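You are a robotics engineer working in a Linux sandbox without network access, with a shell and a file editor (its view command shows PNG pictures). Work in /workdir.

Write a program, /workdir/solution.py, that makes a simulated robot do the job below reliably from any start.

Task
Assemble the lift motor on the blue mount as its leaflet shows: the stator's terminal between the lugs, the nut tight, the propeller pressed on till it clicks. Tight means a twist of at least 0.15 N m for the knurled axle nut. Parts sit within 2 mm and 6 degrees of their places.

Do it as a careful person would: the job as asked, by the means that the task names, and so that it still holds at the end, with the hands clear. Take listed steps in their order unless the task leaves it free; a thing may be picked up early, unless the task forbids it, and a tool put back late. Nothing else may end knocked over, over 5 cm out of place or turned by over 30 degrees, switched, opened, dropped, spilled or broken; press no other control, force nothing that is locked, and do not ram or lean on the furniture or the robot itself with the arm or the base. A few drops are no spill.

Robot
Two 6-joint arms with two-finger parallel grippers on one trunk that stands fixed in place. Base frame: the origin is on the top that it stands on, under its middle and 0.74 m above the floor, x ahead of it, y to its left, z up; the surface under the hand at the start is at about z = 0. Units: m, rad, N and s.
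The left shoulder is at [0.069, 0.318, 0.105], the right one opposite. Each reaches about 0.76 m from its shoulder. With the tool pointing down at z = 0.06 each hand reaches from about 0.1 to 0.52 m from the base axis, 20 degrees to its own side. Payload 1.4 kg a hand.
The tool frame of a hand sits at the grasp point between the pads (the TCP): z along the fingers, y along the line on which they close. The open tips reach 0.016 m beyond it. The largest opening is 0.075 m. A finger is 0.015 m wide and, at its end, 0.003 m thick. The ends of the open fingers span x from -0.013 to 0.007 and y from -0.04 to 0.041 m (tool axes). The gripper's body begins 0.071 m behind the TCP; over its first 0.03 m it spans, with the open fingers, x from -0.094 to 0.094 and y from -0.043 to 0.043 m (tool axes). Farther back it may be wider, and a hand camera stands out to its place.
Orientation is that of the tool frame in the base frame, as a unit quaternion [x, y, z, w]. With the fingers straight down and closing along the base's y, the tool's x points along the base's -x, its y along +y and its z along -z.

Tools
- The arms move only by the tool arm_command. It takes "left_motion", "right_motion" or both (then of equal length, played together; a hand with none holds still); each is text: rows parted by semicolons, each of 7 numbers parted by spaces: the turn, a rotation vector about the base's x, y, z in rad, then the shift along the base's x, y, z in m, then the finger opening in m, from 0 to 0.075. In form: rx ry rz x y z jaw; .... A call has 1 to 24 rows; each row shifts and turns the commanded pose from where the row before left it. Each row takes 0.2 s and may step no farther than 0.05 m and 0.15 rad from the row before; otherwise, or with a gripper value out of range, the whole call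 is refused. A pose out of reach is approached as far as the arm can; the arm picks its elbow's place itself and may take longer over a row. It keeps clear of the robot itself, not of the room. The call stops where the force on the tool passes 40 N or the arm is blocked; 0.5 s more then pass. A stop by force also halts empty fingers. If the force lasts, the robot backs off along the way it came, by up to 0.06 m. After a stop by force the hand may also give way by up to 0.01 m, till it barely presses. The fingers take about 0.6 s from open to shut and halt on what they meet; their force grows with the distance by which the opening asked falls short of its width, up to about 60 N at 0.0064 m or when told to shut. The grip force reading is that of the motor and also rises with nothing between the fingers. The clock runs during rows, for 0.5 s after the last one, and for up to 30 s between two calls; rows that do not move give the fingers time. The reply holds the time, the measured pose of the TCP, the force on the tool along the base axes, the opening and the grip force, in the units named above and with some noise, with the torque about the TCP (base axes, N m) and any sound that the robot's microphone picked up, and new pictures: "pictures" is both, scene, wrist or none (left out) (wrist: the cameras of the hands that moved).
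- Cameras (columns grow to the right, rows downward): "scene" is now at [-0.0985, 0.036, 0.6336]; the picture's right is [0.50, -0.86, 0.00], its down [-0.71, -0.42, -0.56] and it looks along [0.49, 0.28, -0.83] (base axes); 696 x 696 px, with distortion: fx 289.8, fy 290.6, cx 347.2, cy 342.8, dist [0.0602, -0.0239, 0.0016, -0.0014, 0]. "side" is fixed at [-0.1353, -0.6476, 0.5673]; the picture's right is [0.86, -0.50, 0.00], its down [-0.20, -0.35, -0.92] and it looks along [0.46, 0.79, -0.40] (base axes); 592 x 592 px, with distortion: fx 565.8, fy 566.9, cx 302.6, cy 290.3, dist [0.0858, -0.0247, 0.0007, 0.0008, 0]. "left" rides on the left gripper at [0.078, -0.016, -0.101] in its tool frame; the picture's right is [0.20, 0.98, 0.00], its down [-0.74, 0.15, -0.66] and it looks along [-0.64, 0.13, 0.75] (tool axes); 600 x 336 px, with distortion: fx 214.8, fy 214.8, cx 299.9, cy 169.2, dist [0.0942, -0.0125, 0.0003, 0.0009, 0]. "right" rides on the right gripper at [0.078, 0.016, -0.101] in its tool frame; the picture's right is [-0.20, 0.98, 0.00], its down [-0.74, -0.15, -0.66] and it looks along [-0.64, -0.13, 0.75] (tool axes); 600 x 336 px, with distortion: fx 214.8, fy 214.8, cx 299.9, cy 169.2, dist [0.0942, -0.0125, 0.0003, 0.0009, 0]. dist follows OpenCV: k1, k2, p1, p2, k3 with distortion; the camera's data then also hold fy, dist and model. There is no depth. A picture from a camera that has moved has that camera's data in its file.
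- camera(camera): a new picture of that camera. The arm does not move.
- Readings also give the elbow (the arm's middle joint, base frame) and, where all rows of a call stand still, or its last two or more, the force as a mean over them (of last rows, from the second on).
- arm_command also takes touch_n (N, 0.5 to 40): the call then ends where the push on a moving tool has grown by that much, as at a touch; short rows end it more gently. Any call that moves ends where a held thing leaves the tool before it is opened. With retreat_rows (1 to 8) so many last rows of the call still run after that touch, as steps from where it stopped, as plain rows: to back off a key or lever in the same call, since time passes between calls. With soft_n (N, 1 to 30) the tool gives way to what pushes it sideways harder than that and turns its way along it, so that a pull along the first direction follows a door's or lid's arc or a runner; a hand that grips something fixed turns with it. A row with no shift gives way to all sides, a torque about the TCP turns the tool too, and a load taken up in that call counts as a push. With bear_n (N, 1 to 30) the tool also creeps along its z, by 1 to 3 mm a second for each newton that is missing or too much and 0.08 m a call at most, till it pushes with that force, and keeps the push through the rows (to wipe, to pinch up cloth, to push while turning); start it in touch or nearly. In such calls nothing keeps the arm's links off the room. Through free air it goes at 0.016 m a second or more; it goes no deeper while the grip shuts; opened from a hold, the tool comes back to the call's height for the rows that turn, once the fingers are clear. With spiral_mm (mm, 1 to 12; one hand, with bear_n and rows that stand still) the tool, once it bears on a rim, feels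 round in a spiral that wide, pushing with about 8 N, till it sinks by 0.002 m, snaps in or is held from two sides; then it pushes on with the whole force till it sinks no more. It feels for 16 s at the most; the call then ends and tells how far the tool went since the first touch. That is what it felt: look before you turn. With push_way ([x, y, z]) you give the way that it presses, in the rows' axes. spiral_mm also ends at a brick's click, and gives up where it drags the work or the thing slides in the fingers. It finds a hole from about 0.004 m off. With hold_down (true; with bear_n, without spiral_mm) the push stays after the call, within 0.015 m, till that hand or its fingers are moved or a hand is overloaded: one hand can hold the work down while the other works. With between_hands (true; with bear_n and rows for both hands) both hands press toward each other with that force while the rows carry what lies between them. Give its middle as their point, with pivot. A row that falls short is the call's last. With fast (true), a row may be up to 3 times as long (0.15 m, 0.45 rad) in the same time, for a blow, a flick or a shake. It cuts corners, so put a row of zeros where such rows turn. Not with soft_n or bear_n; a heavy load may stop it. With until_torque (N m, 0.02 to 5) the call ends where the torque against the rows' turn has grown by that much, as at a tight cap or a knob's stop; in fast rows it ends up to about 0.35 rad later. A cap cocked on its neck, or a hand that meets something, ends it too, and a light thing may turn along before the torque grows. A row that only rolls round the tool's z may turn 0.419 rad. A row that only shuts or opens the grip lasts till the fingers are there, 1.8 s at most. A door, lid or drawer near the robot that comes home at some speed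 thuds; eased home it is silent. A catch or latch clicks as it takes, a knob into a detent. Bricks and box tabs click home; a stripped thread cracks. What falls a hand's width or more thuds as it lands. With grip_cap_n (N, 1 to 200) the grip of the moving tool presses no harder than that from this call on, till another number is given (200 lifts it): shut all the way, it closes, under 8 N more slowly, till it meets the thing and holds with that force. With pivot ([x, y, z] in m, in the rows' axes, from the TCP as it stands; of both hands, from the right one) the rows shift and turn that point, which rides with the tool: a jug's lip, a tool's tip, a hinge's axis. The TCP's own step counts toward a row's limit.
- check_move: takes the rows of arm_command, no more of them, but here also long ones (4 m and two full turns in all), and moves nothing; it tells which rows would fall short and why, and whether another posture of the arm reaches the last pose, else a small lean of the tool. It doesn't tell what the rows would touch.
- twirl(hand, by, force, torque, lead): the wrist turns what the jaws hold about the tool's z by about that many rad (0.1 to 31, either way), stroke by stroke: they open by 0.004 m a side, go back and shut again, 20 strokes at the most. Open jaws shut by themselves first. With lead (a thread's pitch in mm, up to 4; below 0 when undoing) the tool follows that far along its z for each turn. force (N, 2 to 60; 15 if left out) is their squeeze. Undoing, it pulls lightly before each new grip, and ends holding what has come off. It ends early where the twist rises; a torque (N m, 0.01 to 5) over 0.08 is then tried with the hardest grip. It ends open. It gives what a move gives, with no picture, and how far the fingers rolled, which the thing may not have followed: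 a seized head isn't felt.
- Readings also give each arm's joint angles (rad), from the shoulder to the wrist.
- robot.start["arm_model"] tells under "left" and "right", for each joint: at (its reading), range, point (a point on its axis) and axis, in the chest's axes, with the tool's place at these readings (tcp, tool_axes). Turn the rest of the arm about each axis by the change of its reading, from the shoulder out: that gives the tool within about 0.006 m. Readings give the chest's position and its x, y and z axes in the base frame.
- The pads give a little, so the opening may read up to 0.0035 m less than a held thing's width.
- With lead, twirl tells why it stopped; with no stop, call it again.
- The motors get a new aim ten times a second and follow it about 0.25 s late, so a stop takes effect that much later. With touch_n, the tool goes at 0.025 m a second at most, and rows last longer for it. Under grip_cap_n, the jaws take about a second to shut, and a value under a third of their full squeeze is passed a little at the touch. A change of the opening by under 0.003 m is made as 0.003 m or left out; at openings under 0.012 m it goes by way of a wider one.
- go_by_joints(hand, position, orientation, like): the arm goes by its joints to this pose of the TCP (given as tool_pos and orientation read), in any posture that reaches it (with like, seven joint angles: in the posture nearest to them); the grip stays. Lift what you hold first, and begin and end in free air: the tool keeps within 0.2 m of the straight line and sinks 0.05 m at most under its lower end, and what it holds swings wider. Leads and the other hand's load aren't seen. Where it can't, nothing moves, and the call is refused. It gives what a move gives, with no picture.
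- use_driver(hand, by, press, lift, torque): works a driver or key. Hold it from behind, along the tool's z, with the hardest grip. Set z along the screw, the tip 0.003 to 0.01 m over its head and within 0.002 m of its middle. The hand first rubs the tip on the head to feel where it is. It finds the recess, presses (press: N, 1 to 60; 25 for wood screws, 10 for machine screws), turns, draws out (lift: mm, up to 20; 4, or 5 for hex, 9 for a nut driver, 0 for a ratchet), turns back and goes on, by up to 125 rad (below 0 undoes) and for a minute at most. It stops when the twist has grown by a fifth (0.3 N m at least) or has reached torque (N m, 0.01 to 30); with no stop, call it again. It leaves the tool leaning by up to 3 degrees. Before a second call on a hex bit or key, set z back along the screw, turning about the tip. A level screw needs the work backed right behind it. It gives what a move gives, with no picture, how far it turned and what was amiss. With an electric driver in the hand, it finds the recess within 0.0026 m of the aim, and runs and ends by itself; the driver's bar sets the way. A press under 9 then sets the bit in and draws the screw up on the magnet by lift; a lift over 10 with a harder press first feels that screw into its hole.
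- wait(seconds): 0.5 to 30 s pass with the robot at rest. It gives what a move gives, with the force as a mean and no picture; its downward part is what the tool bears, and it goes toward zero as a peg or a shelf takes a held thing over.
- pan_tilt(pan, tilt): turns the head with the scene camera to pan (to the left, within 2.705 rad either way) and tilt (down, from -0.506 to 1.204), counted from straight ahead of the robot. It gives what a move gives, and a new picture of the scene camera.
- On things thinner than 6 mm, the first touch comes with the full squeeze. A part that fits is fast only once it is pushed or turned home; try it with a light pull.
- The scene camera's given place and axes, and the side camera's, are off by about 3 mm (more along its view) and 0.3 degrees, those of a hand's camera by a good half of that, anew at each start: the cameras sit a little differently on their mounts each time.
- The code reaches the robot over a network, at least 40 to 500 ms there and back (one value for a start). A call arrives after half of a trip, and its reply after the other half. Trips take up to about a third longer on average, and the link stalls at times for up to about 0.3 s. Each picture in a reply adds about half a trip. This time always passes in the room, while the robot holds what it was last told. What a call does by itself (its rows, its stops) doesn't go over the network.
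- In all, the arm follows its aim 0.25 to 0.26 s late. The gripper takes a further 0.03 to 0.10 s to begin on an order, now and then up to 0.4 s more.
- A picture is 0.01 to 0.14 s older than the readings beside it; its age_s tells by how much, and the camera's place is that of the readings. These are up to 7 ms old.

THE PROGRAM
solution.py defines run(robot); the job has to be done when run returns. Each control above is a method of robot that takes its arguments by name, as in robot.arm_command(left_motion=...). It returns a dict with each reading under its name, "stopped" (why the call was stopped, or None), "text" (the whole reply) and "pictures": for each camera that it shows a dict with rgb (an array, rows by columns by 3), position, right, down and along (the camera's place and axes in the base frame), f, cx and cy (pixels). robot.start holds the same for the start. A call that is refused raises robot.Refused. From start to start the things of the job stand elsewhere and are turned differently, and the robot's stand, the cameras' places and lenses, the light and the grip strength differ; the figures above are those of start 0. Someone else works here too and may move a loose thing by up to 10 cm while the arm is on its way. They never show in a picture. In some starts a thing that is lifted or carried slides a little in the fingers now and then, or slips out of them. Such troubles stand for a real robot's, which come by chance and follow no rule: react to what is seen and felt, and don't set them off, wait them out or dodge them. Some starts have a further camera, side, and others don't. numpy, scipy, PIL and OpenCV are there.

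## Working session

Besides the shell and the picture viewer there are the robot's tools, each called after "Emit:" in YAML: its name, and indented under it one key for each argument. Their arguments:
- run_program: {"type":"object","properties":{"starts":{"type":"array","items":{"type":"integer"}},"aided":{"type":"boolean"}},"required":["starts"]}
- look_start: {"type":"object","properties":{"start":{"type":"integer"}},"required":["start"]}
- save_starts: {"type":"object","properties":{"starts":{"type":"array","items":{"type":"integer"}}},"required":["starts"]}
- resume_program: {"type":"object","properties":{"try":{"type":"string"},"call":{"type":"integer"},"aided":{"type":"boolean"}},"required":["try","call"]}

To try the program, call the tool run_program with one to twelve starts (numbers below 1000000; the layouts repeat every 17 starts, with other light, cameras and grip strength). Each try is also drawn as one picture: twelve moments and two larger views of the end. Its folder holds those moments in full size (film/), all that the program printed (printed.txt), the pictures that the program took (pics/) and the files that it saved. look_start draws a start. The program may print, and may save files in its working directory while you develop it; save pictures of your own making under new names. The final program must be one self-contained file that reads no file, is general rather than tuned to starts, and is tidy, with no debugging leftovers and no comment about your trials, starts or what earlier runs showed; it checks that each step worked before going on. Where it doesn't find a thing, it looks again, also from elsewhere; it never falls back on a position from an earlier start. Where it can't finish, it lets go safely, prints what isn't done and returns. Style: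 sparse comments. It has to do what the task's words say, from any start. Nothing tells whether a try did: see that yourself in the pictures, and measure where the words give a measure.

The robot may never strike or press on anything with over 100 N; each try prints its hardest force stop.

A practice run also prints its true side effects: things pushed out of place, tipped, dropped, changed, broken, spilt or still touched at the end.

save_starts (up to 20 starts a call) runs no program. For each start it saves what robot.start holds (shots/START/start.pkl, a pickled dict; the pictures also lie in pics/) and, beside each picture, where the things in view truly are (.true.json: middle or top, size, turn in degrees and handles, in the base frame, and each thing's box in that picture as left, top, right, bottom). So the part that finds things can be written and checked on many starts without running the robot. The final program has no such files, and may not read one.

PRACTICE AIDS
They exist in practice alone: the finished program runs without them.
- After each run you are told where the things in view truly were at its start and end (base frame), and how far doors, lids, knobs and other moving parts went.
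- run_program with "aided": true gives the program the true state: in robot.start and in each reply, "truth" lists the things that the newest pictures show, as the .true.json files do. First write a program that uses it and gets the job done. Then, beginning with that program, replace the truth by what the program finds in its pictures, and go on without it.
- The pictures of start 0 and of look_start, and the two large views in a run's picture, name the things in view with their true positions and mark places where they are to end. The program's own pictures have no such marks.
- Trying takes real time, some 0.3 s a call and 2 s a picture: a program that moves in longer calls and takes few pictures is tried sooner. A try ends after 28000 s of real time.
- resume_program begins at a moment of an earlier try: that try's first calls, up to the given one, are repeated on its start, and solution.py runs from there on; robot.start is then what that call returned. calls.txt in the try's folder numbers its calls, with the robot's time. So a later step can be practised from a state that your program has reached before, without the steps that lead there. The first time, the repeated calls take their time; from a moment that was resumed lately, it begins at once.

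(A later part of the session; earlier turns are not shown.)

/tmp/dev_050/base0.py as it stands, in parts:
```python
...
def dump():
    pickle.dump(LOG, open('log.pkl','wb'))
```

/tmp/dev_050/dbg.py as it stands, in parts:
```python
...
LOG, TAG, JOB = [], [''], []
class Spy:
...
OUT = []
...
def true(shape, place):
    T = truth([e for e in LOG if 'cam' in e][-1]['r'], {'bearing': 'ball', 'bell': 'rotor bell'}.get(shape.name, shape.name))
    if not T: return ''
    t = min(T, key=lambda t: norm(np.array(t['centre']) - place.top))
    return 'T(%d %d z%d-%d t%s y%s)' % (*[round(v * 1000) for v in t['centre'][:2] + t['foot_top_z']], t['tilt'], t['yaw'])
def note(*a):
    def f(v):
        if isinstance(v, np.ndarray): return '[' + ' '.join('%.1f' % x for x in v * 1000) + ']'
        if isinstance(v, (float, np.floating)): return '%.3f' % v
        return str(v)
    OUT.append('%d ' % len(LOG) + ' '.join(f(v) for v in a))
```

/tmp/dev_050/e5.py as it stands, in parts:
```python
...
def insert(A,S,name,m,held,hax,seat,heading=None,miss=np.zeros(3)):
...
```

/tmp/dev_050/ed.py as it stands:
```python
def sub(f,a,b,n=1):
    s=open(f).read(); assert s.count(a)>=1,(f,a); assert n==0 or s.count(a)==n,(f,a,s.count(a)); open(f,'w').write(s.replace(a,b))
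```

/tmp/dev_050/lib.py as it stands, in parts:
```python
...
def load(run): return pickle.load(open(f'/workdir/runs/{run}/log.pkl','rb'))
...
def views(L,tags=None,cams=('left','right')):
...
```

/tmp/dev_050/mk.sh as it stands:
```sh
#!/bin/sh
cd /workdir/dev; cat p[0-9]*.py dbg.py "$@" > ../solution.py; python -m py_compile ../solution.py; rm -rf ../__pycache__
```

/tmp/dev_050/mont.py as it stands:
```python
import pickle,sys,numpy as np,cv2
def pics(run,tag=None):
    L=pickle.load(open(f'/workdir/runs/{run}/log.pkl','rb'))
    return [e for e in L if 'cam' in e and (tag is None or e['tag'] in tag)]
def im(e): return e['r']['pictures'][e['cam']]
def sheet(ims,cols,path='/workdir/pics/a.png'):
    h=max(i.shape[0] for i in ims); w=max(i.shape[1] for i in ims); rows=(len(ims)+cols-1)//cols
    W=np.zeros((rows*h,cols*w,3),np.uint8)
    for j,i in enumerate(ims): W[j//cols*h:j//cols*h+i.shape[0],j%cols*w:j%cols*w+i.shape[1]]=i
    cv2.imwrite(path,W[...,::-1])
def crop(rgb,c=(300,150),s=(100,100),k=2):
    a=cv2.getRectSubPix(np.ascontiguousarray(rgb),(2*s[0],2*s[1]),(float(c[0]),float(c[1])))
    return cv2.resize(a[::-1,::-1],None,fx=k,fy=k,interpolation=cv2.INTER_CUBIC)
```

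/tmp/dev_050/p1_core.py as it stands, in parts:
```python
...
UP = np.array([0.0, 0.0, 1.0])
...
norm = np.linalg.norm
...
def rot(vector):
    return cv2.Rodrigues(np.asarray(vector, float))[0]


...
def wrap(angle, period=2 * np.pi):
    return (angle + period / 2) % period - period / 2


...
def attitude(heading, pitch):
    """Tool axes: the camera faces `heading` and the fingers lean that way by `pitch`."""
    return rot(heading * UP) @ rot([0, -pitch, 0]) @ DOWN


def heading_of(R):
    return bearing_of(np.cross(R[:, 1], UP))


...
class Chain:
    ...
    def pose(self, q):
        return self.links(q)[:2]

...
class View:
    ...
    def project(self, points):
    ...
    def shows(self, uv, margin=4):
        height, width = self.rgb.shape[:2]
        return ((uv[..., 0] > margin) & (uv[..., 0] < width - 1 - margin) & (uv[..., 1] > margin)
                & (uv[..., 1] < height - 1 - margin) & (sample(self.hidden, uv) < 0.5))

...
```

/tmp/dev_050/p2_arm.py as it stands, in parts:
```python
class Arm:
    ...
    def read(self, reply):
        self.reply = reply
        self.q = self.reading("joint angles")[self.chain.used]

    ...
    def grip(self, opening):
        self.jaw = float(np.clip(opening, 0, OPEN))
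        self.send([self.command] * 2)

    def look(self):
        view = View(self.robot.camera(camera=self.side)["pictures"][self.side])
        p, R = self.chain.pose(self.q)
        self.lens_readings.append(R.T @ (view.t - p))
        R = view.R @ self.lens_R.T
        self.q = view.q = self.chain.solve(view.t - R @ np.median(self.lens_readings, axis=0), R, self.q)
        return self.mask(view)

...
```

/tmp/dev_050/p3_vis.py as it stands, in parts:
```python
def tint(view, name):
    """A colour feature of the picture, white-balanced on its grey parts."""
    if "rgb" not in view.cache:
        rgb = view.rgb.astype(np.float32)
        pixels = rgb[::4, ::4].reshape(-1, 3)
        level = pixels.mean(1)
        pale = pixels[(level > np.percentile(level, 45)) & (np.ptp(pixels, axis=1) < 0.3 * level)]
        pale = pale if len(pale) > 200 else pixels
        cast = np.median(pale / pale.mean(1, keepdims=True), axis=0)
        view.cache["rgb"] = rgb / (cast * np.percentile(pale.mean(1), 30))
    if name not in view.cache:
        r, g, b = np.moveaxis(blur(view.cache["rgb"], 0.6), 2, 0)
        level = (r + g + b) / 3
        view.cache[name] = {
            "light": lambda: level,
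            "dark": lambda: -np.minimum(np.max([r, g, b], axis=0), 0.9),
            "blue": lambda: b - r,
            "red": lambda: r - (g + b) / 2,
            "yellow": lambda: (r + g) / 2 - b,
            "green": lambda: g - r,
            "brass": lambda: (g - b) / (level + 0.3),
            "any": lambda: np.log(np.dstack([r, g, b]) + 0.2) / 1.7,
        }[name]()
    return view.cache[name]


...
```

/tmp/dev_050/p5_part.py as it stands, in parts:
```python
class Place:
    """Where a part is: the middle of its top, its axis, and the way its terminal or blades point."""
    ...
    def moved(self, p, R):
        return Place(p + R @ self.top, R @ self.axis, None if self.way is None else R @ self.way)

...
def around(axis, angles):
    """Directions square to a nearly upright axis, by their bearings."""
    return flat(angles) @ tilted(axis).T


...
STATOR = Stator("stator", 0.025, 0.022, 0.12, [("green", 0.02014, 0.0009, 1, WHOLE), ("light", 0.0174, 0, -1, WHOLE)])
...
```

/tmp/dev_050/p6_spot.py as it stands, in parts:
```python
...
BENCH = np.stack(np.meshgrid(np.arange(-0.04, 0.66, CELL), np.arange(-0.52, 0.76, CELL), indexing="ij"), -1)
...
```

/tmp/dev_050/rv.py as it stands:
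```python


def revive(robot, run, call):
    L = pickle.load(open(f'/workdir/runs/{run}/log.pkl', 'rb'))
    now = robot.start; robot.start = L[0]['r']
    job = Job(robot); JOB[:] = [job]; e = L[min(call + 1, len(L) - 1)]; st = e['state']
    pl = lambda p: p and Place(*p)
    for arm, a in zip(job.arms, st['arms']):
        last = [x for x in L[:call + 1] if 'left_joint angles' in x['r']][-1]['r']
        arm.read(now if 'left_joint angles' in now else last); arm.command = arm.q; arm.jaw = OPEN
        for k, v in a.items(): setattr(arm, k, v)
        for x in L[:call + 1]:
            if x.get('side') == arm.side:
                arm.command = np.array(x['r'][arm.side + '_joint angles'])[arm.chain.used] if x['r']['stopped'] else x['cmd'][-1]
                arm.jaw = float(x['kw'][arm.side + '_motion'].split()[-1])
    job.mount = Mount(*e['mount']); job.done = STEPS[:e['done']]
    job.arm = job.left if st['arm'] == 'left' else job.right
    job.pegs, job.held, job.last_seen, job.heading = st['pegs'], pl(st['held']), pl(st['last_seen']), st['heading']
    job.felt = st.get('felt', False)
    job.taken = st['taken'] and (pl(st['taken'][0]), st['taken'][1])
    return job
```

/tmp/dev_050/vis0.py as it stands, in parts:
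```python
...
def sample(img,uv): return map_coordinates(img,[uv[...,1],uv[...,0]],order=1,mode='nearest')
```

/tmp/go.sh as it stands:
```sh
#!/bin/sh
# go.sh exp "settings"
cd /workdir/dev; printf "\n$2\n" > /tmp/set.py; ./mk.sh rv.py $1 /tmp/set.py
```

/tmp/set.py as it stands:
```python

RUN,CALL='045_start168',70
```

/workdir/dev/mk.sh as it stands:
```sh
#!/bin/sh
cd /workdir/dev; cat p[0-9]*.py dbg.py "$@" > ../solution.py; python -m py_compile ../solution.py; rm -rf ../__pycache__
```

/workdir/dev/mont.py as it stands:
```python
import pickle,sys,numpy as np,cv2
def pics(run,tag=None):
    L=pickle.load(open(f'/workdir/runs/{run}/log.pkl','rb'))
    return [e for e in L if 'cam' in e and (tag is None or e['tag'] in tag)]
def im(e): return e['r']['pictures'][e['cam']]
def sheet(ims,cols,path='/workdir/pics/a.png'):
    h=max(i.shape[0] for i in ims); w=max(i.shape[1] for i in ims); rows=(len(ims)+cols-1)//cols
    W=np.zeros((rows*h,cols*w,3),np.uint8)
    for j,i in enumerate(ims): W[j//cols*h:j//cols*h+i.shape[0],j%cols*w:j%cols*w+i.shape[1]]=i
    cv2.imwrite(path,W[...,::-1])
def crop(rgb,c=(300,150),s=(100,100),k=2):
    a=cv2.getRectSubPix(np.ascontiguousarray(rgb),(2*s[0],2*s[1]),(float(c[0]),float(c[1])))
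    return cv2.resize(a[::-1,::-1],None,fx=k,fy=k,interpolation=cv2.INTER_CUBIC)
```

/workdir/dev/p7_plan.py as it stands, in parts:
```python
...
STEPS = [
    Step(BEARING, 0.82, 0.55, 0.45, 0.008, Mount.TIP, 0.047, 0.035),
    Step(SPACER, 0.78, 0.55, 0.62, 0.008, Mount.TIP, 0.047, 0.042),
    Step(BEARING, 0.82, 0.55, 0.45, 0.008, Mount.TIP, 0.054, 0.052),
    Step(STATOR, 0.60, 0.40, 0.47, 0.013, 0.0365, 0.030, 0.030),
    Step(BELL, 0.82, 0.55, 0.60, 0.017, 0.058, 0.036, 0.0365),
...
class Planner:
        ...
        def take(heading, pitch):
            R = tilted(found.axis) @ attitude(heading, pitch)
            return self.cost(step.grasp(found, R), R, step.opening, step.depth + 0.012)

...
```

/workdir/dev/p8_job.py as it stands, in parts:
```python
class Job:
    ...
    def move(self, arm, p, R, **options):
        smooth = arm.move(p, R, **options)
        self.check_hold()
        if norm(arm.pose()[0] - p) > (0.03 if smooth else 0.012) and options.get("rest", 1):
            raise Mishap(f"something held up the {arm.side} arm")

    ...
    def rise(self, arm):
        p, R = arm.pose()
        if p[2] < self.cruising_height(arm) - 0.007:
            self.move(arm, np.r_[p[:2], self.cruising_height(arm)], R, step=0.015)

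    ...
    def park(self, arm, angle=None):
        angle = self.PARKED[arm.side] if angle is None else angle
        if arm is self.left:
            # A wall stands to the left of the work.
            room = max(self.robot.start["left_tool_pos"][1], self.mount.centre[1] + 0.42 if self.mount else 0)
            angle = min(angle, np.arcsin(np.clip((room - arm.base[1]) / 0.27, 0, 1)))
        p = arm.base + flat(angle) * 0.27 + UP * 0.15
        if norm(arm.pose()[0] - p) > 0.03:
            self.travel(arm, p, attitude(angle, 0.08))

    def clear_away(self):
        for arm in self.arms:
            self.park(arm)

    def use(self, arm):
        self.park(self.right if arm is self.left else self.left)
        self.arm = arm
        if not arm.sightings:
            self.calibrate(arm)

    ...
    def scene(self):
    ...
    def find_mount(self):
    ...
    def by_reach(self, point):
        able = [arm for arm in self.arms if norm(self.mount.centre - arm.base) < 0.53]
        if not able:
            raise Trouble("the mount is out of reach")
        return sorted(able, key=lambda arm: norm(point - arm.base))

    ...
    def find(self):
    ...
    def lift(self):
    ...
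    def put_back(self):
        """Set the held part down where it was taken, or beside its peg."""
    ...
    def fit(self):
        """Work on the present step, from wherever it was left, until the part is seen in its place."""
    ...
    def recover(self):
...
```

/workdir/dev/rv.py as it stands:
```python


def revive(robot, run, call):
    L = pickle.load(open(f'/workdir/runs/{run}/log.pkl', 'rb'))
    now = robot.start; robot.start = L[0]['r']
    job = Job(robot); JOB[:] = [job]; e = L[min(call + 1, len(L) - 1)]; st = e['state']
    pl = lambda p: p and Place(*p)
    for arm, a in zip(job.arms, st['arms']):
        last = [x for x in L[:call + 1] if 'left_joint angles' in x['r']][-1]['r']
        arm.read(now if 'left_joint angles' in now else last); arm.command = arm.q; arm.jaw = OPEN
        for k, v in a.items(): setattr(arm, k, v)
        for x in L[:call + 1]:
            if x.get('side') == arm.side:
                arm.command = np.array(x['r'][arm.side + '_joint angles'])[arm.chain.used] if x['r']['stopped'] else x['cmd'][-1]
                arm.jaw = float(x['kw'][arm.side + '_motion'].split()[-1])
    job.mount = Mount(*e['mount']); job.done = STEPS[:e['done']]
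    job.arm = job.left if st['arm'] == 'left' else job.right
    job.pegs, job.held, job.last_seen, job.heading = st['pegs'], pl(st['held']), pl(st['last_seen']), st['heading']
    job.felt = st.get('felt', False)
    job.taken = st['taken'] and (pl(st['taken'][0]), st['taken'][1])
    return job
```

Emit:
run_program:
  starts: [199,200]
  aided: true

```text
start 199: the program ran to its end; ended at 712 s after 415 calls; force stops 0; side effects: none; picture: runs/051_start199/film.png
truly, at the start (base frame, m): ball bearing middle [0.202, -0.022, 0.022], turned 66.0 degrees; ball bearing middle [0.257, -0.046, 0.022], turned 66.0 degrees; brass bearing spacer middle [0.18, -0.072, 0.023], turned 66.0 degrees; copper-wound stator middle [0.27, -0.152, 0.019], turned -171.0 degrees; rotor bell middle [0.386, -0.065, 0.021], turned 3.0 degrees; knurled axle nut middle [0.352, -0.159, 0.018], turned -110.0 degrees; spinner propeller middle [0.372, 0.173, 0.02], turned 160.0 degrees; red motor arm middle [0.374, -0.37, 0.039], turned 90.0 degrees; white motor arm middle [0.43, -0.37, 0.039], turned 90.0 degrees; white motor arm middle [0.318, -0.37, 0.039], turned 90.0 degrees; arm board middle [0.397, -0.37, 0.009], turned -90.0 degrees; top plate middle [0.512, -0.37, 0.023], turned 0.0 degrees; red motor arm middle [0.262, -0.37, 0.039], turned 90.0 degrees; motor parts board middle [0.266, -0.099, 0.012], turned -114.0 degrees; lift motor leaflet middle [0.63, -0.032, 0.133], turned -87.0 degrees; quadcopter hub plate middle [0.375, -0.67, 0.024], turned -90.0 degrees
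truly, at the end (base frame, m): ball bearing middle [0.367, 0.05, 0.038], turned 59.0 degrees; ball bearing middle [0.367, 0.05, 0.055], turned 63.0 degrees; brass bearing spacer middle [0.367, 0.05, 0.047], turned 53.0 degrees; copper-wound stator middle [0.359, 0.05, 0.041], turned -90.0 degrees; rotor bell middle [0.366, 0.051, 0.051], turned 17.0 degrees; knurled axle nut middle [0.367, 0.05, 0.069], turned -85.0 degrees; spinner propeller middle [0.366, 0.051, 0.079], turned 86.0 degrees; white motor arm middle [0.318, -0.37, 0.039], turned 90.0 degrees; red motor arm middle [0.262, -0.37, 0.039], turned 90.0 degrees; red motor arm middle [0.374, -0.37, 0.039], turned 90.0 degrees; arm board middle [0.397, -0.37, 0.009], turned -90.0 degrees; white motor arm middle [0.43, -0.37, 0.039], turned 90.0 degrees; top plate middle [0.512, -0.37, 0.023], turned 0.0 degrees; quadcopter hub plate middle [0.375, -0.67, 0.024], turned -90.0 degrees; motor parts board middle [0.266, -0.099, 0.012], turned -114.0 degrees; red signal plug middle [-0.088, 0.311, 0.007], turned 0.0 degrees
The lift motor is assembled.
calls 413 clock [705.5] []

start 200: the program ran to its end; ended at 800 s after 450 calls; force stops 0; side effects: none; picture: runs/051_start200/film.png
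truly, at the start (base frame, m): ball bearing middle [0.273, -0.097, 0.022], turned 72.0 degrees; ball bearing middle [0.33, -0.115, 0.022], turned 72.0 degrees; brass bearing spacer middle [0.256, -0.15, 0.023], turned 72.0 degrees; copper-wound stator middle [0.354, -0.213, 0.019], turned 151.0 degrees; rotor bell middle [0.101, -0.148, 0.014], turned 122.0 degrees; knurled axle nut middle [0.412, -0.236, 0.018], turned 72.0 degrees; spinner propeller middle [0.263, 0.176, 0.02], turned 82.0 degrees; white motor arm middle [0.38, -0.42, 0.039], turned 90.0 degrees; red motor arm middle [0.324, -0.42, 0.039], turned 90.0 degrees; top plate middle [0.462, -0.42, 0.023], turned 0.0 degrees; motor parts board middle [0.345, -0.167, 0.012], turned -108.0 degrees; arm board middle [0.347, -0.42, 0.009], turned -90.0 degrees; white motor arm middle [0.268, -0.42, 0.039], turned 90.0 degrees; red motor arm middle [0.212, -0.42, 0.039], turned 90.0 degrees; lift motor leaflet middle [0.596, 0.0, 0.133], turned -90.0 degrees; quadcopter hub plate middle [0.325, -0.72, 0.024], turned -90.0 degrees
truly, at the end (base frame, m): ball bearing middle [0.317, 0.0, 0.055], turned 76.0 degrees; ball bearing middle [0.317, 0.0, 0.038], turned 90.0 degrees; brass bearing spacer middle [0.317, 0.0, 0.047], turned 73.0 degrees; copper-wound stator middle [0.309, 0.0, 0.041], turned -90.0 degrees; rotor bell middle [0.317, 0.001, 0.051], turned 162.0 degrees; knurled axle nut middle [0.317, 0.0, 0.069], turned 43.0 degrees; spinner propeller middle [0.317, 0.001, 0.079], turned 86.0 degrees; red motor arm middle [0.324, -0.42, 0.039], turned 90.0 degrees; white motor arm middle [0.268, -0.42, 0.039], turned 90.0 degrees; white motor arm middle [0.38, -0.42, 0.039], turned 90.0 degrees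; arm board middle [0.347, -0.42, 0.009], turned -90.0 degrees; red motor arm middle [0.212, -0.42, 0.039], turned 90.0 degrees; top plate middle [0.462, -0.42, 0.023], turned 0.0 degrees; motor parts board middle [0.346, -0.168, 0.012], turned -107.0 degrees; quadcopter hub plate middle [0.325, -0.72, 0.024], turned -90.0 degrees; quadcopter leaflet middle [0.596, -0.72, 0.133], turned -90.0 degrees
The lift motor is assembled.
calls 448 clock [793.7] ["   ! 181 arm_command ['stopped in row 6 (right hand): the held thing left the tool; the co", '181 MISHAP it slipped out of the fingers']
```

```bash
cd /workdir && ls runs | tail -3 && sed -n '/== stator 0/,/== bell 0/p' runs/051_start200/notes.txt | grep -v -e held -e foot -e enter -e miss | head -40; diff <(cat dev/p7_plan.py) /tmp/dev_050/p7_plan.py | head -50
```

```text
050_start204
051_start199
051_start200
133 == stator 0
138 inspect 0.708 0.953 [348.6 -217.0 24.7] [477.8 878.5 -0.9] T(355 -214 z8-30 t0 y151.0)
138 plan right 0.448 0.030 -0.779 0.700
141 measure 0.868 [347.8 -217.2 26.4] [1.4 1.8] [477.0 878.9 -2.3] T(355 -214 z8-30 t0 y151.0)
143 measure 0.745 [347.6 -217.1 26.1] [1.4 1.7] [476.9 878.9 -2.2] T(355 -214 z8-30 t0 y151.0)
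144 grip 0.049
167 axle 0.991 [-0.0 -0.1 51.9] [-1000.0 8.4 -0.0] T(309 0 z30-52 t0 y-90.0)
167 axle 0.991 [-0.0 -0.2 52.0] [-1000.0 8.4 0.0] T(309 0 z30-52 t0 y-90.0)
167 axle 0.075 [0.0 0.0 74.4] [-942.0 -335.6 0.5] T(309 0 z30-52 t0 y-90.0)
167 == bell 0
34c34
< REVERSIBLE = (BEARING, SPACER)
---
> REVERSIBLE = (BEARING, SPACER, STATOR)
132c132
<         """Poses for taking a tipped part across a level diameter, and for setting it down more upright."""
---
>         """Poses for taking a tipped part across its level diameter, and for setting it down more upright."""
134,137c134,136
<         headings = bearing_of(np.cross(way, UP) if shape is PROPELLER else axis) + np.array([0, np.pi])
<         if abs(axis[2]) > 0.8 and shape is not PROPELLER:
<             headings = np.r_[headings, outward(middle) + ROLLS[::2]]
<         terminal = way if shape is STATOR else np.zeros(3)
---
>         headings = bearing_of(axis) + np.array([0, np.pi])
>         if inverted:
>             headings = outward(middle) + ROLLS[::2] if way is None else bearing_of(way) + np.array([1.57, -1.57])
159,161c158,159
<                 cost, _, p, R = option(middle + axis * along, heading, pitch)
<                 cost += 6 * (abs(axis @ R[:, 1]) + (shape is PROPELLER and 1.45 < abs(lean) < 2.4))
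<                 takes.append((cost + 12 * (terminal @ R[:, 1]) ** 2, lean, terminal @ R, (p, R)))
---
>                 cost, _, *pose = option(middle + axis * along, heading, pitch)
>                 takes.append((cost + 6 * (shape is PROPELLER and 1.45 < abs(lean) < 2.4), lean, pose))
172,174c170,171
<         # The stator mustn't be set down on its terminal.
<         plans = [(first + second + leaning(lean + pitch) + 10 * (put[1][2] @ tail < -0.4), take, put)
<                  for first, lean, tail, take in takes for second, pitch, put in puts]
---
>         plans = [(first + second + leaning(lean + pitch), take, put)
>                  for first, lean, take in takes for second, pitch, put in puts]
```

```bash
cd /workdir/dev && cat >> rv.py <<'E'


def revive_all(robot, run, call):
    job = revive(robot, run, call); L = pickle.load(open(f'/workdir/runs/{run}/log.pkl', 'rb'))
    done, replies, seen = job.done, [a.reply for a in job.arms], 0
    offsets = BENCH - job.mount.centre[:2]
    job.allowed &= (norm(offsets, axis=-1) < 0.42) & (offsets[..., 0] < 0.19)
    class Old:
        def camera(s, camera): return s.r
    job.robot = Old()
    for e in L[:call + 1]:
        if 'left_joint angles' in e['r']:
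            for a in job.arms: a.read(e['r'])
        job.done = STEPS[:e.get('done', 0)]
        if 'find<' in e.get('tag', '') + '<' or 'take' in e.get('tag', ''): job.before.setdefault(job.step.shape, job.bench)
        if e.get('cam') == 'scene': job.robot.r = e['r']; job.scene()
    job.robot, job.done = robot, done
    job.before.setdefault(job.step.shape, job.bench)
    for a, r in zip(job.arms, replies): a.read(r)
    return job


def go_on(job, last=6, first=1):
    for step in STEPS[len(job.done):last + 1]:
        job.before.setdefault(step.shape, job.bench)
        for job.tries in range(first, 10):
            try:
                note("==", step.shape.name, job.tries)
                if job.tries > 1: job.fallen.add(step.shape)
                if job.tries: job.recover()
                job.fit(); break
            except Mishap as mishap: note("MISHAP", mishap)
        else: print('FAILED', step.shape.name); return
        job.done.append(step); job.last_seen = None; first = 0
    print('done')
E
cat > e21.py <<'E'
def run(robot):
    robot = Spy(robot); job = revive_all(robot, RUN, CALL)
    job.fallen.add(job.step.shape)
    try: go_on(job, len(job.done))
    finally: dump(robot)
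E
sed -n '150,156p' /workdir/runs/050_start200/calls.txt | cut -c1-150; /tmp/go.sh e21.py "RUN,CALL='050_start200',153"
```

```text
150 228.1 s arm_command
151 228.4 s camera
152 230.0 s arm_command
153 232.1 s arm_command
154 233.3 s arm_command
155 235.0 s arm_command
156 237.6 s arm_command
```

Emit:
resume_program:
  try: "050_start200"
  call: 153
  aided: true

```text
start 200: the program ran to its end; ended at 483 s after 123 calls; force stops 0; side effects: none; picture: runs/052_start200/film.png
truly, at the start (base frame, m): ball bearing middle [0.273, -0.097, 0.022], turned 72.0 degrees; ball bearing middle [0.33, -0.115, 0.022], turned 72.0 degrees; brass bearing spacer middle [0.256, -0.15, 0.023], turned 72.0 degrees; copper-wound stator middle [0.354, -0.213, 0.019], turned 151.0 degrees; rotor bell middle [0.101, -0.148, 0.014], turned 122.0 degrees; knurled axle nut middle [0.412, -0.236, 0.018], turned 72.0 degrees; spinner propeller middle [0.263, 0.176, 0.02], turned 82.0 degrees; white motor arm middle [0.38, -0.42, 0.039], turned 90.0 degrees; red motor arm middle [0.324, -0.42, 0.039], turned 90.0 degrees; top plate middle [0.462, -0.42, 0.023], turned 0.0 degrees; motor parts board middle [0.345, -0.167, 0.012], turned -108.0 degrees; arm board middle [0.347, -0.42, 0.009], turned -90.0 degrees; white motor arm middle [0.268, -0.42, 0.039], turned 90.0 degrees; red motor arm middle [0.212, -0.42, 0.039], turned 90.0 degrees; lift motor leaflet middle [0.596, 0.0, 0.133], turned -90.0 degrees; quadcopter hub plate middle [0.325, -0.72, 0.024], turned -90.0 degrees
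truly, at the end (base frame, m): ball bearing middle [0.317, 0.0, 0.056], turned 78.0 degrees; ball bearing middle [0.317, 0.0, 0.039], turned 91.0 degrees; brass bearing spacer middle [0.317, 0.0, 0.047], turned 59.0 degrees; copper-wound stator middle [0.309, 0.001, 0.041], turned -90.0 degrees; rotor bell middle [0.101, -0.148, 0.014], turned 122.0 degrees; knurled axle nut middle [0.414, -0.238, 0.018], turned 71.0 degrees; spinner propeller middle [0.263, 0.176, 0.02], turned 82.0 degrees; motor parts board middle [0.345, -0.167, 0.012], turned -108.0 degrees; lift motor leaflet middle [0.596, 0.0, 0.133], turned -90.0 degrees; red motor arm middle [0.324, -0.42, 0.039], turned 90.0 degrees; white motor arm middle [0.268, -0.42, 0.039], turned 90.0 degrees; white motor arm middle [0.38, -0.42, 0.039], turned 90.0 degrees; red motor arm middle [0.212, -0.42, 0.039], turned 90.0 degrees; arm board middle [0.347, -0.42, 0.009], turned -90.0 degrees
done
calls 123 clock [482.0] []
```

```bash
cd /workdir && grep -v -e held -e foot -e enter -e miss runs/052_start200/notes.txt | head -60
```

```text
0 == stator 1
4 new 0.544 [320.0 -270.0 22.0]
10 lies 0.721 [310.0 -269.3 6.0] 180.000 -180.000 T(310 -281 z0-22 t180 y144.0)
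11 overturn right 19.361 [309.3 -270.8 11.9] 1.010 0.110 [193.9 -38.0 30.4] 1.290 -0.660
14 again 0.753 [0.0 0.0 0.0]
16 reach [-3.9 -0.7 2.2] T(310 -281 z0-22 t180 y144.0) [310.0 -269.3 6.0]
18 grip 0.049
23 carried 0.049 T(197 -46 z23-90 t136 y-141.0)
24 down [1.9 -3.6 5.6] [-2.4 0.0 6.4]
34 lies 0.722 [195.2 -44.2 8.0] 172.552 180.000 T(201 -51 z0-22 t180 y-144.0)
35 overturn right 19.363 [198.3 -46.6 12.6] 1.410 0.550 [361.8 -168.2 30.4] -1.290 -0.660
38 again 0.633 [-5.3 -1.4 4.3]
40 reach [-0.1 -1.4 0.5] T(201 -51 z0-22 t180 y-144.0) [195.2 -44.2 8.0]
42 grip 0.049
48 carried 0.049 T(362 -169 z22-100 t112 y35.0)
49 down [-1.1 -0.1 10.5] [0.2 -4.4 8.2]
59 lies 0.666 [381.8 -199.1 20.0] 21.067 135.000 T(389 -208 z6-51 t21 y49.0)
65 lies 0.650 [381.1 -199.8 22.0] 19.593 124.150 T(389 -208 z6-51 t21 y49.0)
66 overturn right 5.184 [378.1 -197.2 26.6] -1.010 0.550 [195.8 -35.5 20.6] -1.310 0.220
69 again 0.627 [0.2 1.1 -1.0]
71 reach [-0.8 0.5 -0.1] T(389 -208 z6-51 t21 y49.0) [381.1 -199.8 22.0]
73 grip 0.050
78 carried 0.050 T(210 -42 z40-67 t4 y77.0)
79 down [-1.5 -2.6 -4.0] [-0.2 -1.2 8.3]
89 lies 0.758 [199.1 -40.8 6.0] 0.000 0.000 T(207 -45 z0-22 t0 y75.0)
91 inspect 1 1.000 [200.5 -41.6 18.5] [966.0 -258.4 0.3] T(207 -45 z0-22 t0 y75.0)
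91 plan right 1.677 0.030 1.808 -0.871
94 measure 0.953 [198.7 -41.5 19.7] [1.4 -0.8] [964.5 -264.2 -1.6] T(207 -45 z0-22 t0 y75.0)
96 measure 0.962 [198.0 -41.7 19.7] [2.8 -1.5] [964.2 -265.1 -3.0] T(207 -45 z0-22 t0 y75.0)
98 measure 0.934 [198.2 -41.3 20.2] [5.1 -3.5] [963.4 -268.0 -5.8] T(207 -45 z0-22 t0 y75.0)
100 measure 0.896 [197.6 -41.7 20.2] [6.6 -5.6] [963.3 -268.4 -7.8] T(207 -45 z0-22 t0 y75.0)
101 grip 0.049
123 axle 0.849 [-0.0 0.3 51.9] [-1000.0 -4.3 -1.9] T(309 1 z30-52 t0 y-90.0)
123 axle 0.858 [-0.1 0.3 52.0] [-1000.0 -4.2 -1.7] T(309 1 z30-52 t0 y-90.0)
123 axle 0.085 [-0.0 -0.0 64.6] [-975.1 221.7 0.2] T(309 1 z30-52 t0 y-90.0)
```

```bash
cd /workdir/dev && /tmp/go.sh e21.py "RUN,CALL='050_start199',141"
```

```text
(no output)
```

Emit:
resume_program:
  try: "050_start199"
  call: 141
  aided: true

```text
start 199: the program ran to its end; ended at 371 s after 96 calls; force stops 0; side effects: none; picture: runs/053_start199/film.png
truly, at the start (base frame, m): ball bearing middle [0.202, -0.022, 0.022], turned 66.0 degrees; ball bearing middle [0.257, -0.046, 0.022], turned 66.0 degrees; brass bearing spacer middle [0.18, -0.072, 0.023], turned 66.0 degrees; copper-wound stator middle [0.27, -0.152, 0.019], turned -171.0 degrees; rotor bell middle [0.386, -0.065, 0.021], turned 3.0 degrees; knurled axle nut middle [0.352, -0.159, 0.018], turned -110.0 degrees; spinner propeller middle [0.372, 0.173, 0.02], turned 160.0 degrees; red motor arm middle [0.374, -0.37, 0.039], turned 90.0 degrees; white motor arm middle [0.43, -0.37, 0.039], turned 90.0 degrees; white motor arm middle [0.318, -0.37, 0.039], turned 90.0 degrees; arm board middle [0.397, -0.37, 0.009], turned -90.0 degrees; top plate middle [0.512, -0.37, 0.023],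 turned 0.0 degrees; red motor arm middle [0.262, -0.37, 0.039], turned 90.0 degrees; motor parts board middle [0.266, -0.099, 0.012], turned -114.0 degrees; lift motor leaflet middle [0.63, -0.032, 0.133], turned -87.0 degrees; quadcopter hub plate middle [0.375, -0.67, 0.024], turned -90.0 degrees
truly, at the end (base frame, m): ball bearing middle [0.367, 0.05, 0.039], turned 57.0 degrees; ball bearing middle [0.367, 0.05, 0.056], turned 62.0 degrees; brass bearing spacer middle [0.367, 0.05, 0.047], turned 52.0 degrees; copper-wound stator middle [0.359, 0.051, 0.041], turned -90.0 degrees; rotor bell middle [0.389, -0.065, 0.021], turned -4.0 degrees; knurled axle nut middle [0.352, -0.16, 0.018], turned -110.0 degrees; spinner propeller middle [0.372, 0.173, 0.02], turned 160.0 degrees; motor parts board middle [0.266, -0.1, 0.012], turned -114.0 degrees; lift motor leaflet middle [0.63, -0.032, 0.133], turned -87.0 degrees; red signal plug middle [-0.088, 0.311, 0.007], turned 0.0 degrees; red motor arm middle [0.374, -0.37, 0.039], turned 90.0 degrees; white motor arm middle [0.318, -0.37, 0.039], turned 90.0 degrees; white motor arm middle [0.43, -0.37, 0.039], turned 90.0 degrees; red motor arm middle [0.262, -0.37, 0.039], turned 90.0 degrees; arm board middle [0.397, -0.37, 0.009], turned -90.0 degrees
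done
calls 96 clock [370.6] ["   ! 20 arm_command ['stopped in row 4 (right hand): the held thing left the tool; the com", '23 MISHAP it slipped out of the fingers', "   ! 43 arm_command ['stopped in row 4 (right hand): the held thing left the tool; the com", '47 MISHAP it slipped out of the fingers']
```

```bash
cd /workdir && grep -v -e ' held' -e foot -e enter -e miss runs/053_start199/notes.txt | head -50
```

```text
0 == stator 1
4 new 0.300 [348.0 -32.0 22.0]
10 lies 0.655 [340.0 -40.7 14.0] 29.629 58.205 T(332 -39 z-2-37 t20 y-111.0)
11 overturn right 7.120 [338.4 -40.3 19.9] -1.000 0.110 [270.1 -102.8 20.6] -1.310 0.220
14 again 0.641 [0.8 -0.4 0.6]
16 reach [-2.3 -1.2 2.6] T(332 -39 z-2-37 t20 y-111.0) [340.0 -40.7 14.0]
18 grip 0.051
23 carried 0.000 T(427 -31 z-11-50 t40 y80.0)
23 MISHAP it slipped out of the fingers
23 == stator 2
28 new 0.231 [406.0 -22.0 22.0]
34 lies 0.560 [421.3 -26.0 20.0] 45.132 54.800 T(427 -31 z-11-50 t40 y80.0)
35 overturn right 14.748 [420.3 -27.4 25.9] 0.310 0.110 [284.0 -108.0 19.1] 1.310 0.660
38 again 0.557 [1.1 -0.1 0.5]
40 reach [-1.4 -2.4 -5.5] T(434 -23 z0-23 t1 y43.0) [421.3 -26.0 20.0]
42 grip 0.048
47 carried 0.000 T(434 -24 z0-23 t1 y41.0)
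47 MISHAP it slipped out of the fingers
47 == stator 3
53 new 0.349 [442.0 -18.0 22.0]
59 lies 0.679 [432.1 -16.0 8.0] 0.000 0.000 T(434 -24 z0-23 t1 y41.0)
61 inspect 1 0.991 [431.6 -14.7 20.5] [-326.3 -945.3 -1.4] T(434 -24 z0-23 t1 y41.0)
61 plan right 1.664 0.150 0.584 -0.851
64 measure 0.953 [429.9 -13.6 21.4] [0.7 -3.2] [-757.6 -652.7 -1.5] T(434 -24 z0-23 t1 y41.0)
66 measure 0.953 [430.1 -14.0 22.8] [0.4 -4.1] [651.8 -758.4 -3.4] T(434 -24 z0-23 t1 y41.0)
68 measure 0.887 [431.0 -14.8 22.5] [0.7 -6.4] [-982.9 -184.0 -0.5] T(434 -24 z0-23 t1 y41.0)
69 grip 0.049
96 axle 0.913 [-0.1 0.1 51.5] [-999.9 -10.7 -1.4] T(359 51 z30-52 t0 y-90.0)
96 axle 0.932 [-0.2 0.1 51.7] [-999.9 -10.6 -1.2] T(359 51 z30-52 t0 y-90.0)
96 axle 0.057 [0.0 -0.0 73.3] [-997.5 70.8 0.5] T(359 51 z30-52 t0 y-90.0)
```

```bash
cd /workdir && cat > /tmp/s4.py <<'E'
import sys; sys.path.insert(0,'/workdir/dev')
from lib import *
L=load('053_start199'); ims=[]
for i in (16,34,40,61,64,66,68,70):
    e=L[i]; print(i,e['call'],e['tag'][:50])
    if 'cam' in e: ims.append(crop(e['r']['pictures'][e['cam']]['rgb'],(300,135),(130,130),1.5))
sheet(ims,4)
for i in range(15,24): print(i,L[i]['call'],L[i]['tag'][:40],L[i]['r'].get('right_tool_pos'),L[i]['r'].get('right_ft_force'),L[i]['r'].get('right_finger_gap'),L[i]['r'].get('heard'),[(t['centre'],t['tilt']) for t in L[i]['r'].get('truth',[]) if 'stator' in t['name']])
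E
python3 /tmp/s4.py
```

```text
16 camera stator:turn_over<stand_up<find<go_on<<module><_run
34 camera stator:rolled<stand_up<find<go_on<<module><_run_co
40 camera stator:turn_over<stand_up<find<go_on<<module><_run
61 camera stator:hover<inspect<find<go_on<<module><_run_code
64 camera stator:measure<settle<straddle<take<go_on<<module>
66 camera stator:measure<settle<straddle<take<go_on<<module>
68 camera stator:measure<settle<straddle<take<go_on<<module>
70 camera stator:take<go_on<<module><_run_code<_run_module_a
15 arm_command stator:turn_over<stand_up<find<go_on [0.3329, -0.0422, 0.0253] [1.1, 1.9, 5.1] 0.0742 None [([0.332, -0.039, 0.017], 20)]
16 camera stator:turn_over<stand_up<find<go_on<<mo None None None None [([0.332, -0.039, 0.017], 20)]
17 arm_command stator:relax<turn_over<stand_up<find<go_ [0.3326, -0.0424, 0.0261] [-0.8, -0.7, -0.1] 0.0742 None [([0.332, -0.039, 0.017], 20)]
18 arm_command stator:grip<turn_over<stand_up<find<go_o [0.3326, -0.0422, 0.0264] [0.0, 0.0, -0.5] 0.051 None [([0.331, -0.043, 0.019], 21)]
19 arm_command stator:turn_over<stand_up<find<go_on [0.3361, -0.0405, 0.0481] [-0.8, -0.2, -2.6] 0.051 None [([0.334, -0.041, 0.04], 21)]
20 arm_command stator:turn_over<stand_up<find<go_on [0.3359, -0.0424, 0.131] [-0.1, -0.1, 0.2] 0.0 None [([0.427, -0.031, 0.02], 40)]
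21 arm_command stator:turn_over<stand_up<find<go_on [0.2643, -0.1073, 0.1281] [2.1, 1.5, 1.4] 0.0 None [([0.427, -0.031, 0.02], 40)]
22 arm_command stator:turn_over<stand_up<find<go_on [0.2643, -0.1008, 0.0586] [1.5, -1.0, 1.3] 0.0 None [([0.427, -0.031, 0.02], 40)]
23 camera stator:turn_over<stand_up<find<go_on<<mo None None None None [([0.427, -0.031, 0.02], 40)]
```

View /workdir/pics/a.png

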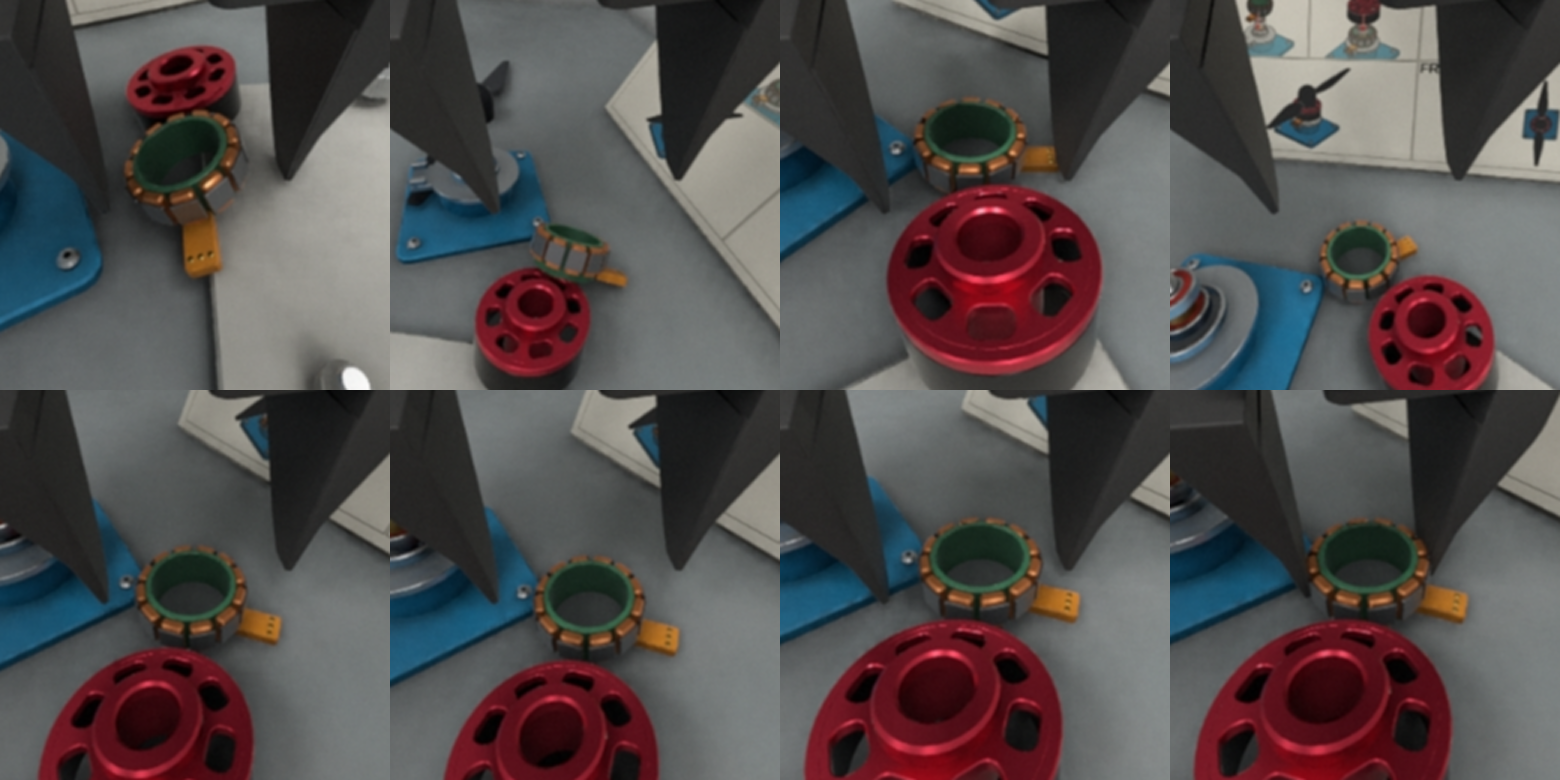

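```bash
cd /workdir && cat > /tmp/s5.py <<'E'
import sys; sys.path.insert(0,'/workdir/dev')
from lib import *
import re,glob,os
def terminal(self, view, top, axis, mode):
    points = around(axis, self.ANGLES)[:, None] * np.linspace(0.031, 0.038, 4)[:, None] - axis * 0.020
    sight = view.t - top - points
    rises = np.linspace(0, 0.020, 6)[:, None, None, None]
    passes = norm(np.cross(points + sight * rises / (sight @ axis)[..., None], axis), axis=-1).min(0)
    uv = view.project(top + points)
    br = sample(tint(view, "brass"), uv)
    orange = sample(tint(view, "yellow"), uv) > 0.25 * sample(tint(view, "light"), uv) + 0.08 if mode==0 else br > mode
    share = (orange & (passes > 0.027) & view.shows(uv)).mean(1)
    window = uniform_filter1d(share, 11, mode="wrap")
    if window.max() < 0.4: return None, window.max(), 0
    offsets = wrap(self.ANGLES - self.ANGLES[window.argmax()])
    return self.ANGLES[window.argmax()] + np.average(offsets, weights=share * (np.abs(offsets) < 0.3)), window.max(), np.median(br[window.argmax()])
rows=[]
for d in sorted(glob.glob('/workdir/runs/049*')+glob.glob('/workdir/runs/050*')+glob.glob('/workdir/runs/051*')):
    run=os.path.basename(d)
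    if not os.path.exists(d+'/log.pkl'): continue
    L=load(run); cur=None; items=[]
    for l in open(d+'/notes.txt'):
        w=l.split()
        if len(w)>2 and w[1]=='==': cur=w[2]
        if cur=='stator' and len(w)>1 and w[1] in('inspect','measure') and ' t0 ' in l:
            top=np.array([float(x) for x in re.search(r'\[(.*?)\]',l).group(1).split()])/1000
            share=float(w[3] if w[1]=='inspect' else w[2])
            if share>0.4: items.append((int(w[0]),top,float(re.search(r' y(.*?)\)',l).group(1))))
    if not items: continue
    arms,V=views(L[:items[-1][0]+1],('stator',)); V={v.i:v for v in V}
    for c,top,yaw in items:
        if c not in V: continue
        r=[terminal(STATOR,V[c],top,UP,m) for m in (0,0.2,0.25,0.3)]
        rows.append([np.nan if a is None else np.degrees(wrap(a-np.radians(yaw-90))) for a,_,_ in r]+[r[0][2]])
rows=np.array(rows); print(len(rows),np.isnan(rows).sum(0),np.nanstd(rows,0),np.nanmax(abs(rows),0),np.sort(rows[:,4])[:25])
E
python3 /tmp/s5.py
```

```text
109 [ 9  9  9 12  0] [1.046 0.997 0.985 0.957 0.135] [3.    3.118 3.187 3.267 0.522] [0.    0.    0.    0.    0.    0.    0.    0.    0.    0.282 0.297 0.304 0.318 0.323 0.324 0.326 0.335 0.337 0.345 0.347 0.349 0.35  0.352 0.353 0.355]
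```

```bash
cd /workdir/dev && python3 - <<'E'
from ed import sub
sub('/workdir/dev/p5_part.py','''orange = sample(tint(view, "yellow"), uv) > 0.25 * sample(tint(view, "light"), uv) + 0.08''','''orange = sample(tint(view, "brass"), uv) > 0.2''')
E
grep -n '"yellow")' p*.py; python3 - <<'E'
from ed import sub
sub('/workdir/dev/p3_vis.py','''            "yellow": lambda: (r + g) / 2 - b,
''','')
E
cat > e22.py <<'E'
def run(robot):
    robot = Spy(robot); job = Job(robot); JOB[:] = [job]; res = []
    rnd = np.random.default_rng(int(robot.start['left_tool_pos'][0] * 1e5) + SEED)
    try:
        job.find_mount(); job.clear_away(); job.scene()
        for arm in job.by_reach(job.mount.centre): job.use(arm)
        for k in WHICH:
            step = STEPS[k]; job.done = STEPS[:k]; job.last_seen = None; job.tries = 0
            job.before.setdefault(step.shape, job.bench)
            for drop in range(DROPS + 1):
                n0 = len(LOG)
                for job.tries in range(int(drop > 0), 10):
                    note('==', step.shape.name, job.tries)
                    try:
                        if job.tries: job.recover()
                        job.take(job.find()); job.lift(); job.rise(job.arm); break
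                    except Mishap as m: note('MISHAP', m)
                else:
                    res.append((step.shape.name[:4], 'FAIL')); job.recover(); break
                arm = job.arm; arm.look(); t = true(step.shape, Place(arm.pose()[0]))
                if drop: res.append((step.shape.name[:4], job.tries, sum('overturn' in l and int(l.split()[0]) > n0 for l in OUT), len(LOG) - n0, t.split()[3:4]))
                try:
                    if drop == DROPS: job.put_back(); break
                    p, R = arm.pose(); s = rnd.uniform(0, 0.6) * (norm((p - job.mount.centre)[:2]) > 0.13)
                    p = p + s * (job.mount.centre - p) * [1, 1, 0]
                    job.move(arm, p, attitude(heading_of(R), 0) @ rot([rnd.uniform(-.5, .5), rnd.uniform(-.7, .7), 0]), rest=2)
                    job.last_seen, job.held = job.held.moved(*arm.pose()), None; job.fallen.add(step.shape)
                    arm.grip(step.opening); note('DROP', job.last_seen.top)
                except Mishap as m: note('MISHAP', m)
    finally:
        dump(robot); print(res)
E
printf 'WHICH,DROPS,SEED=(3,),3,0\n' > /tmp/set.py; ./mk.sh e22.py /tmp/set.py
```

```text
(no output)
```

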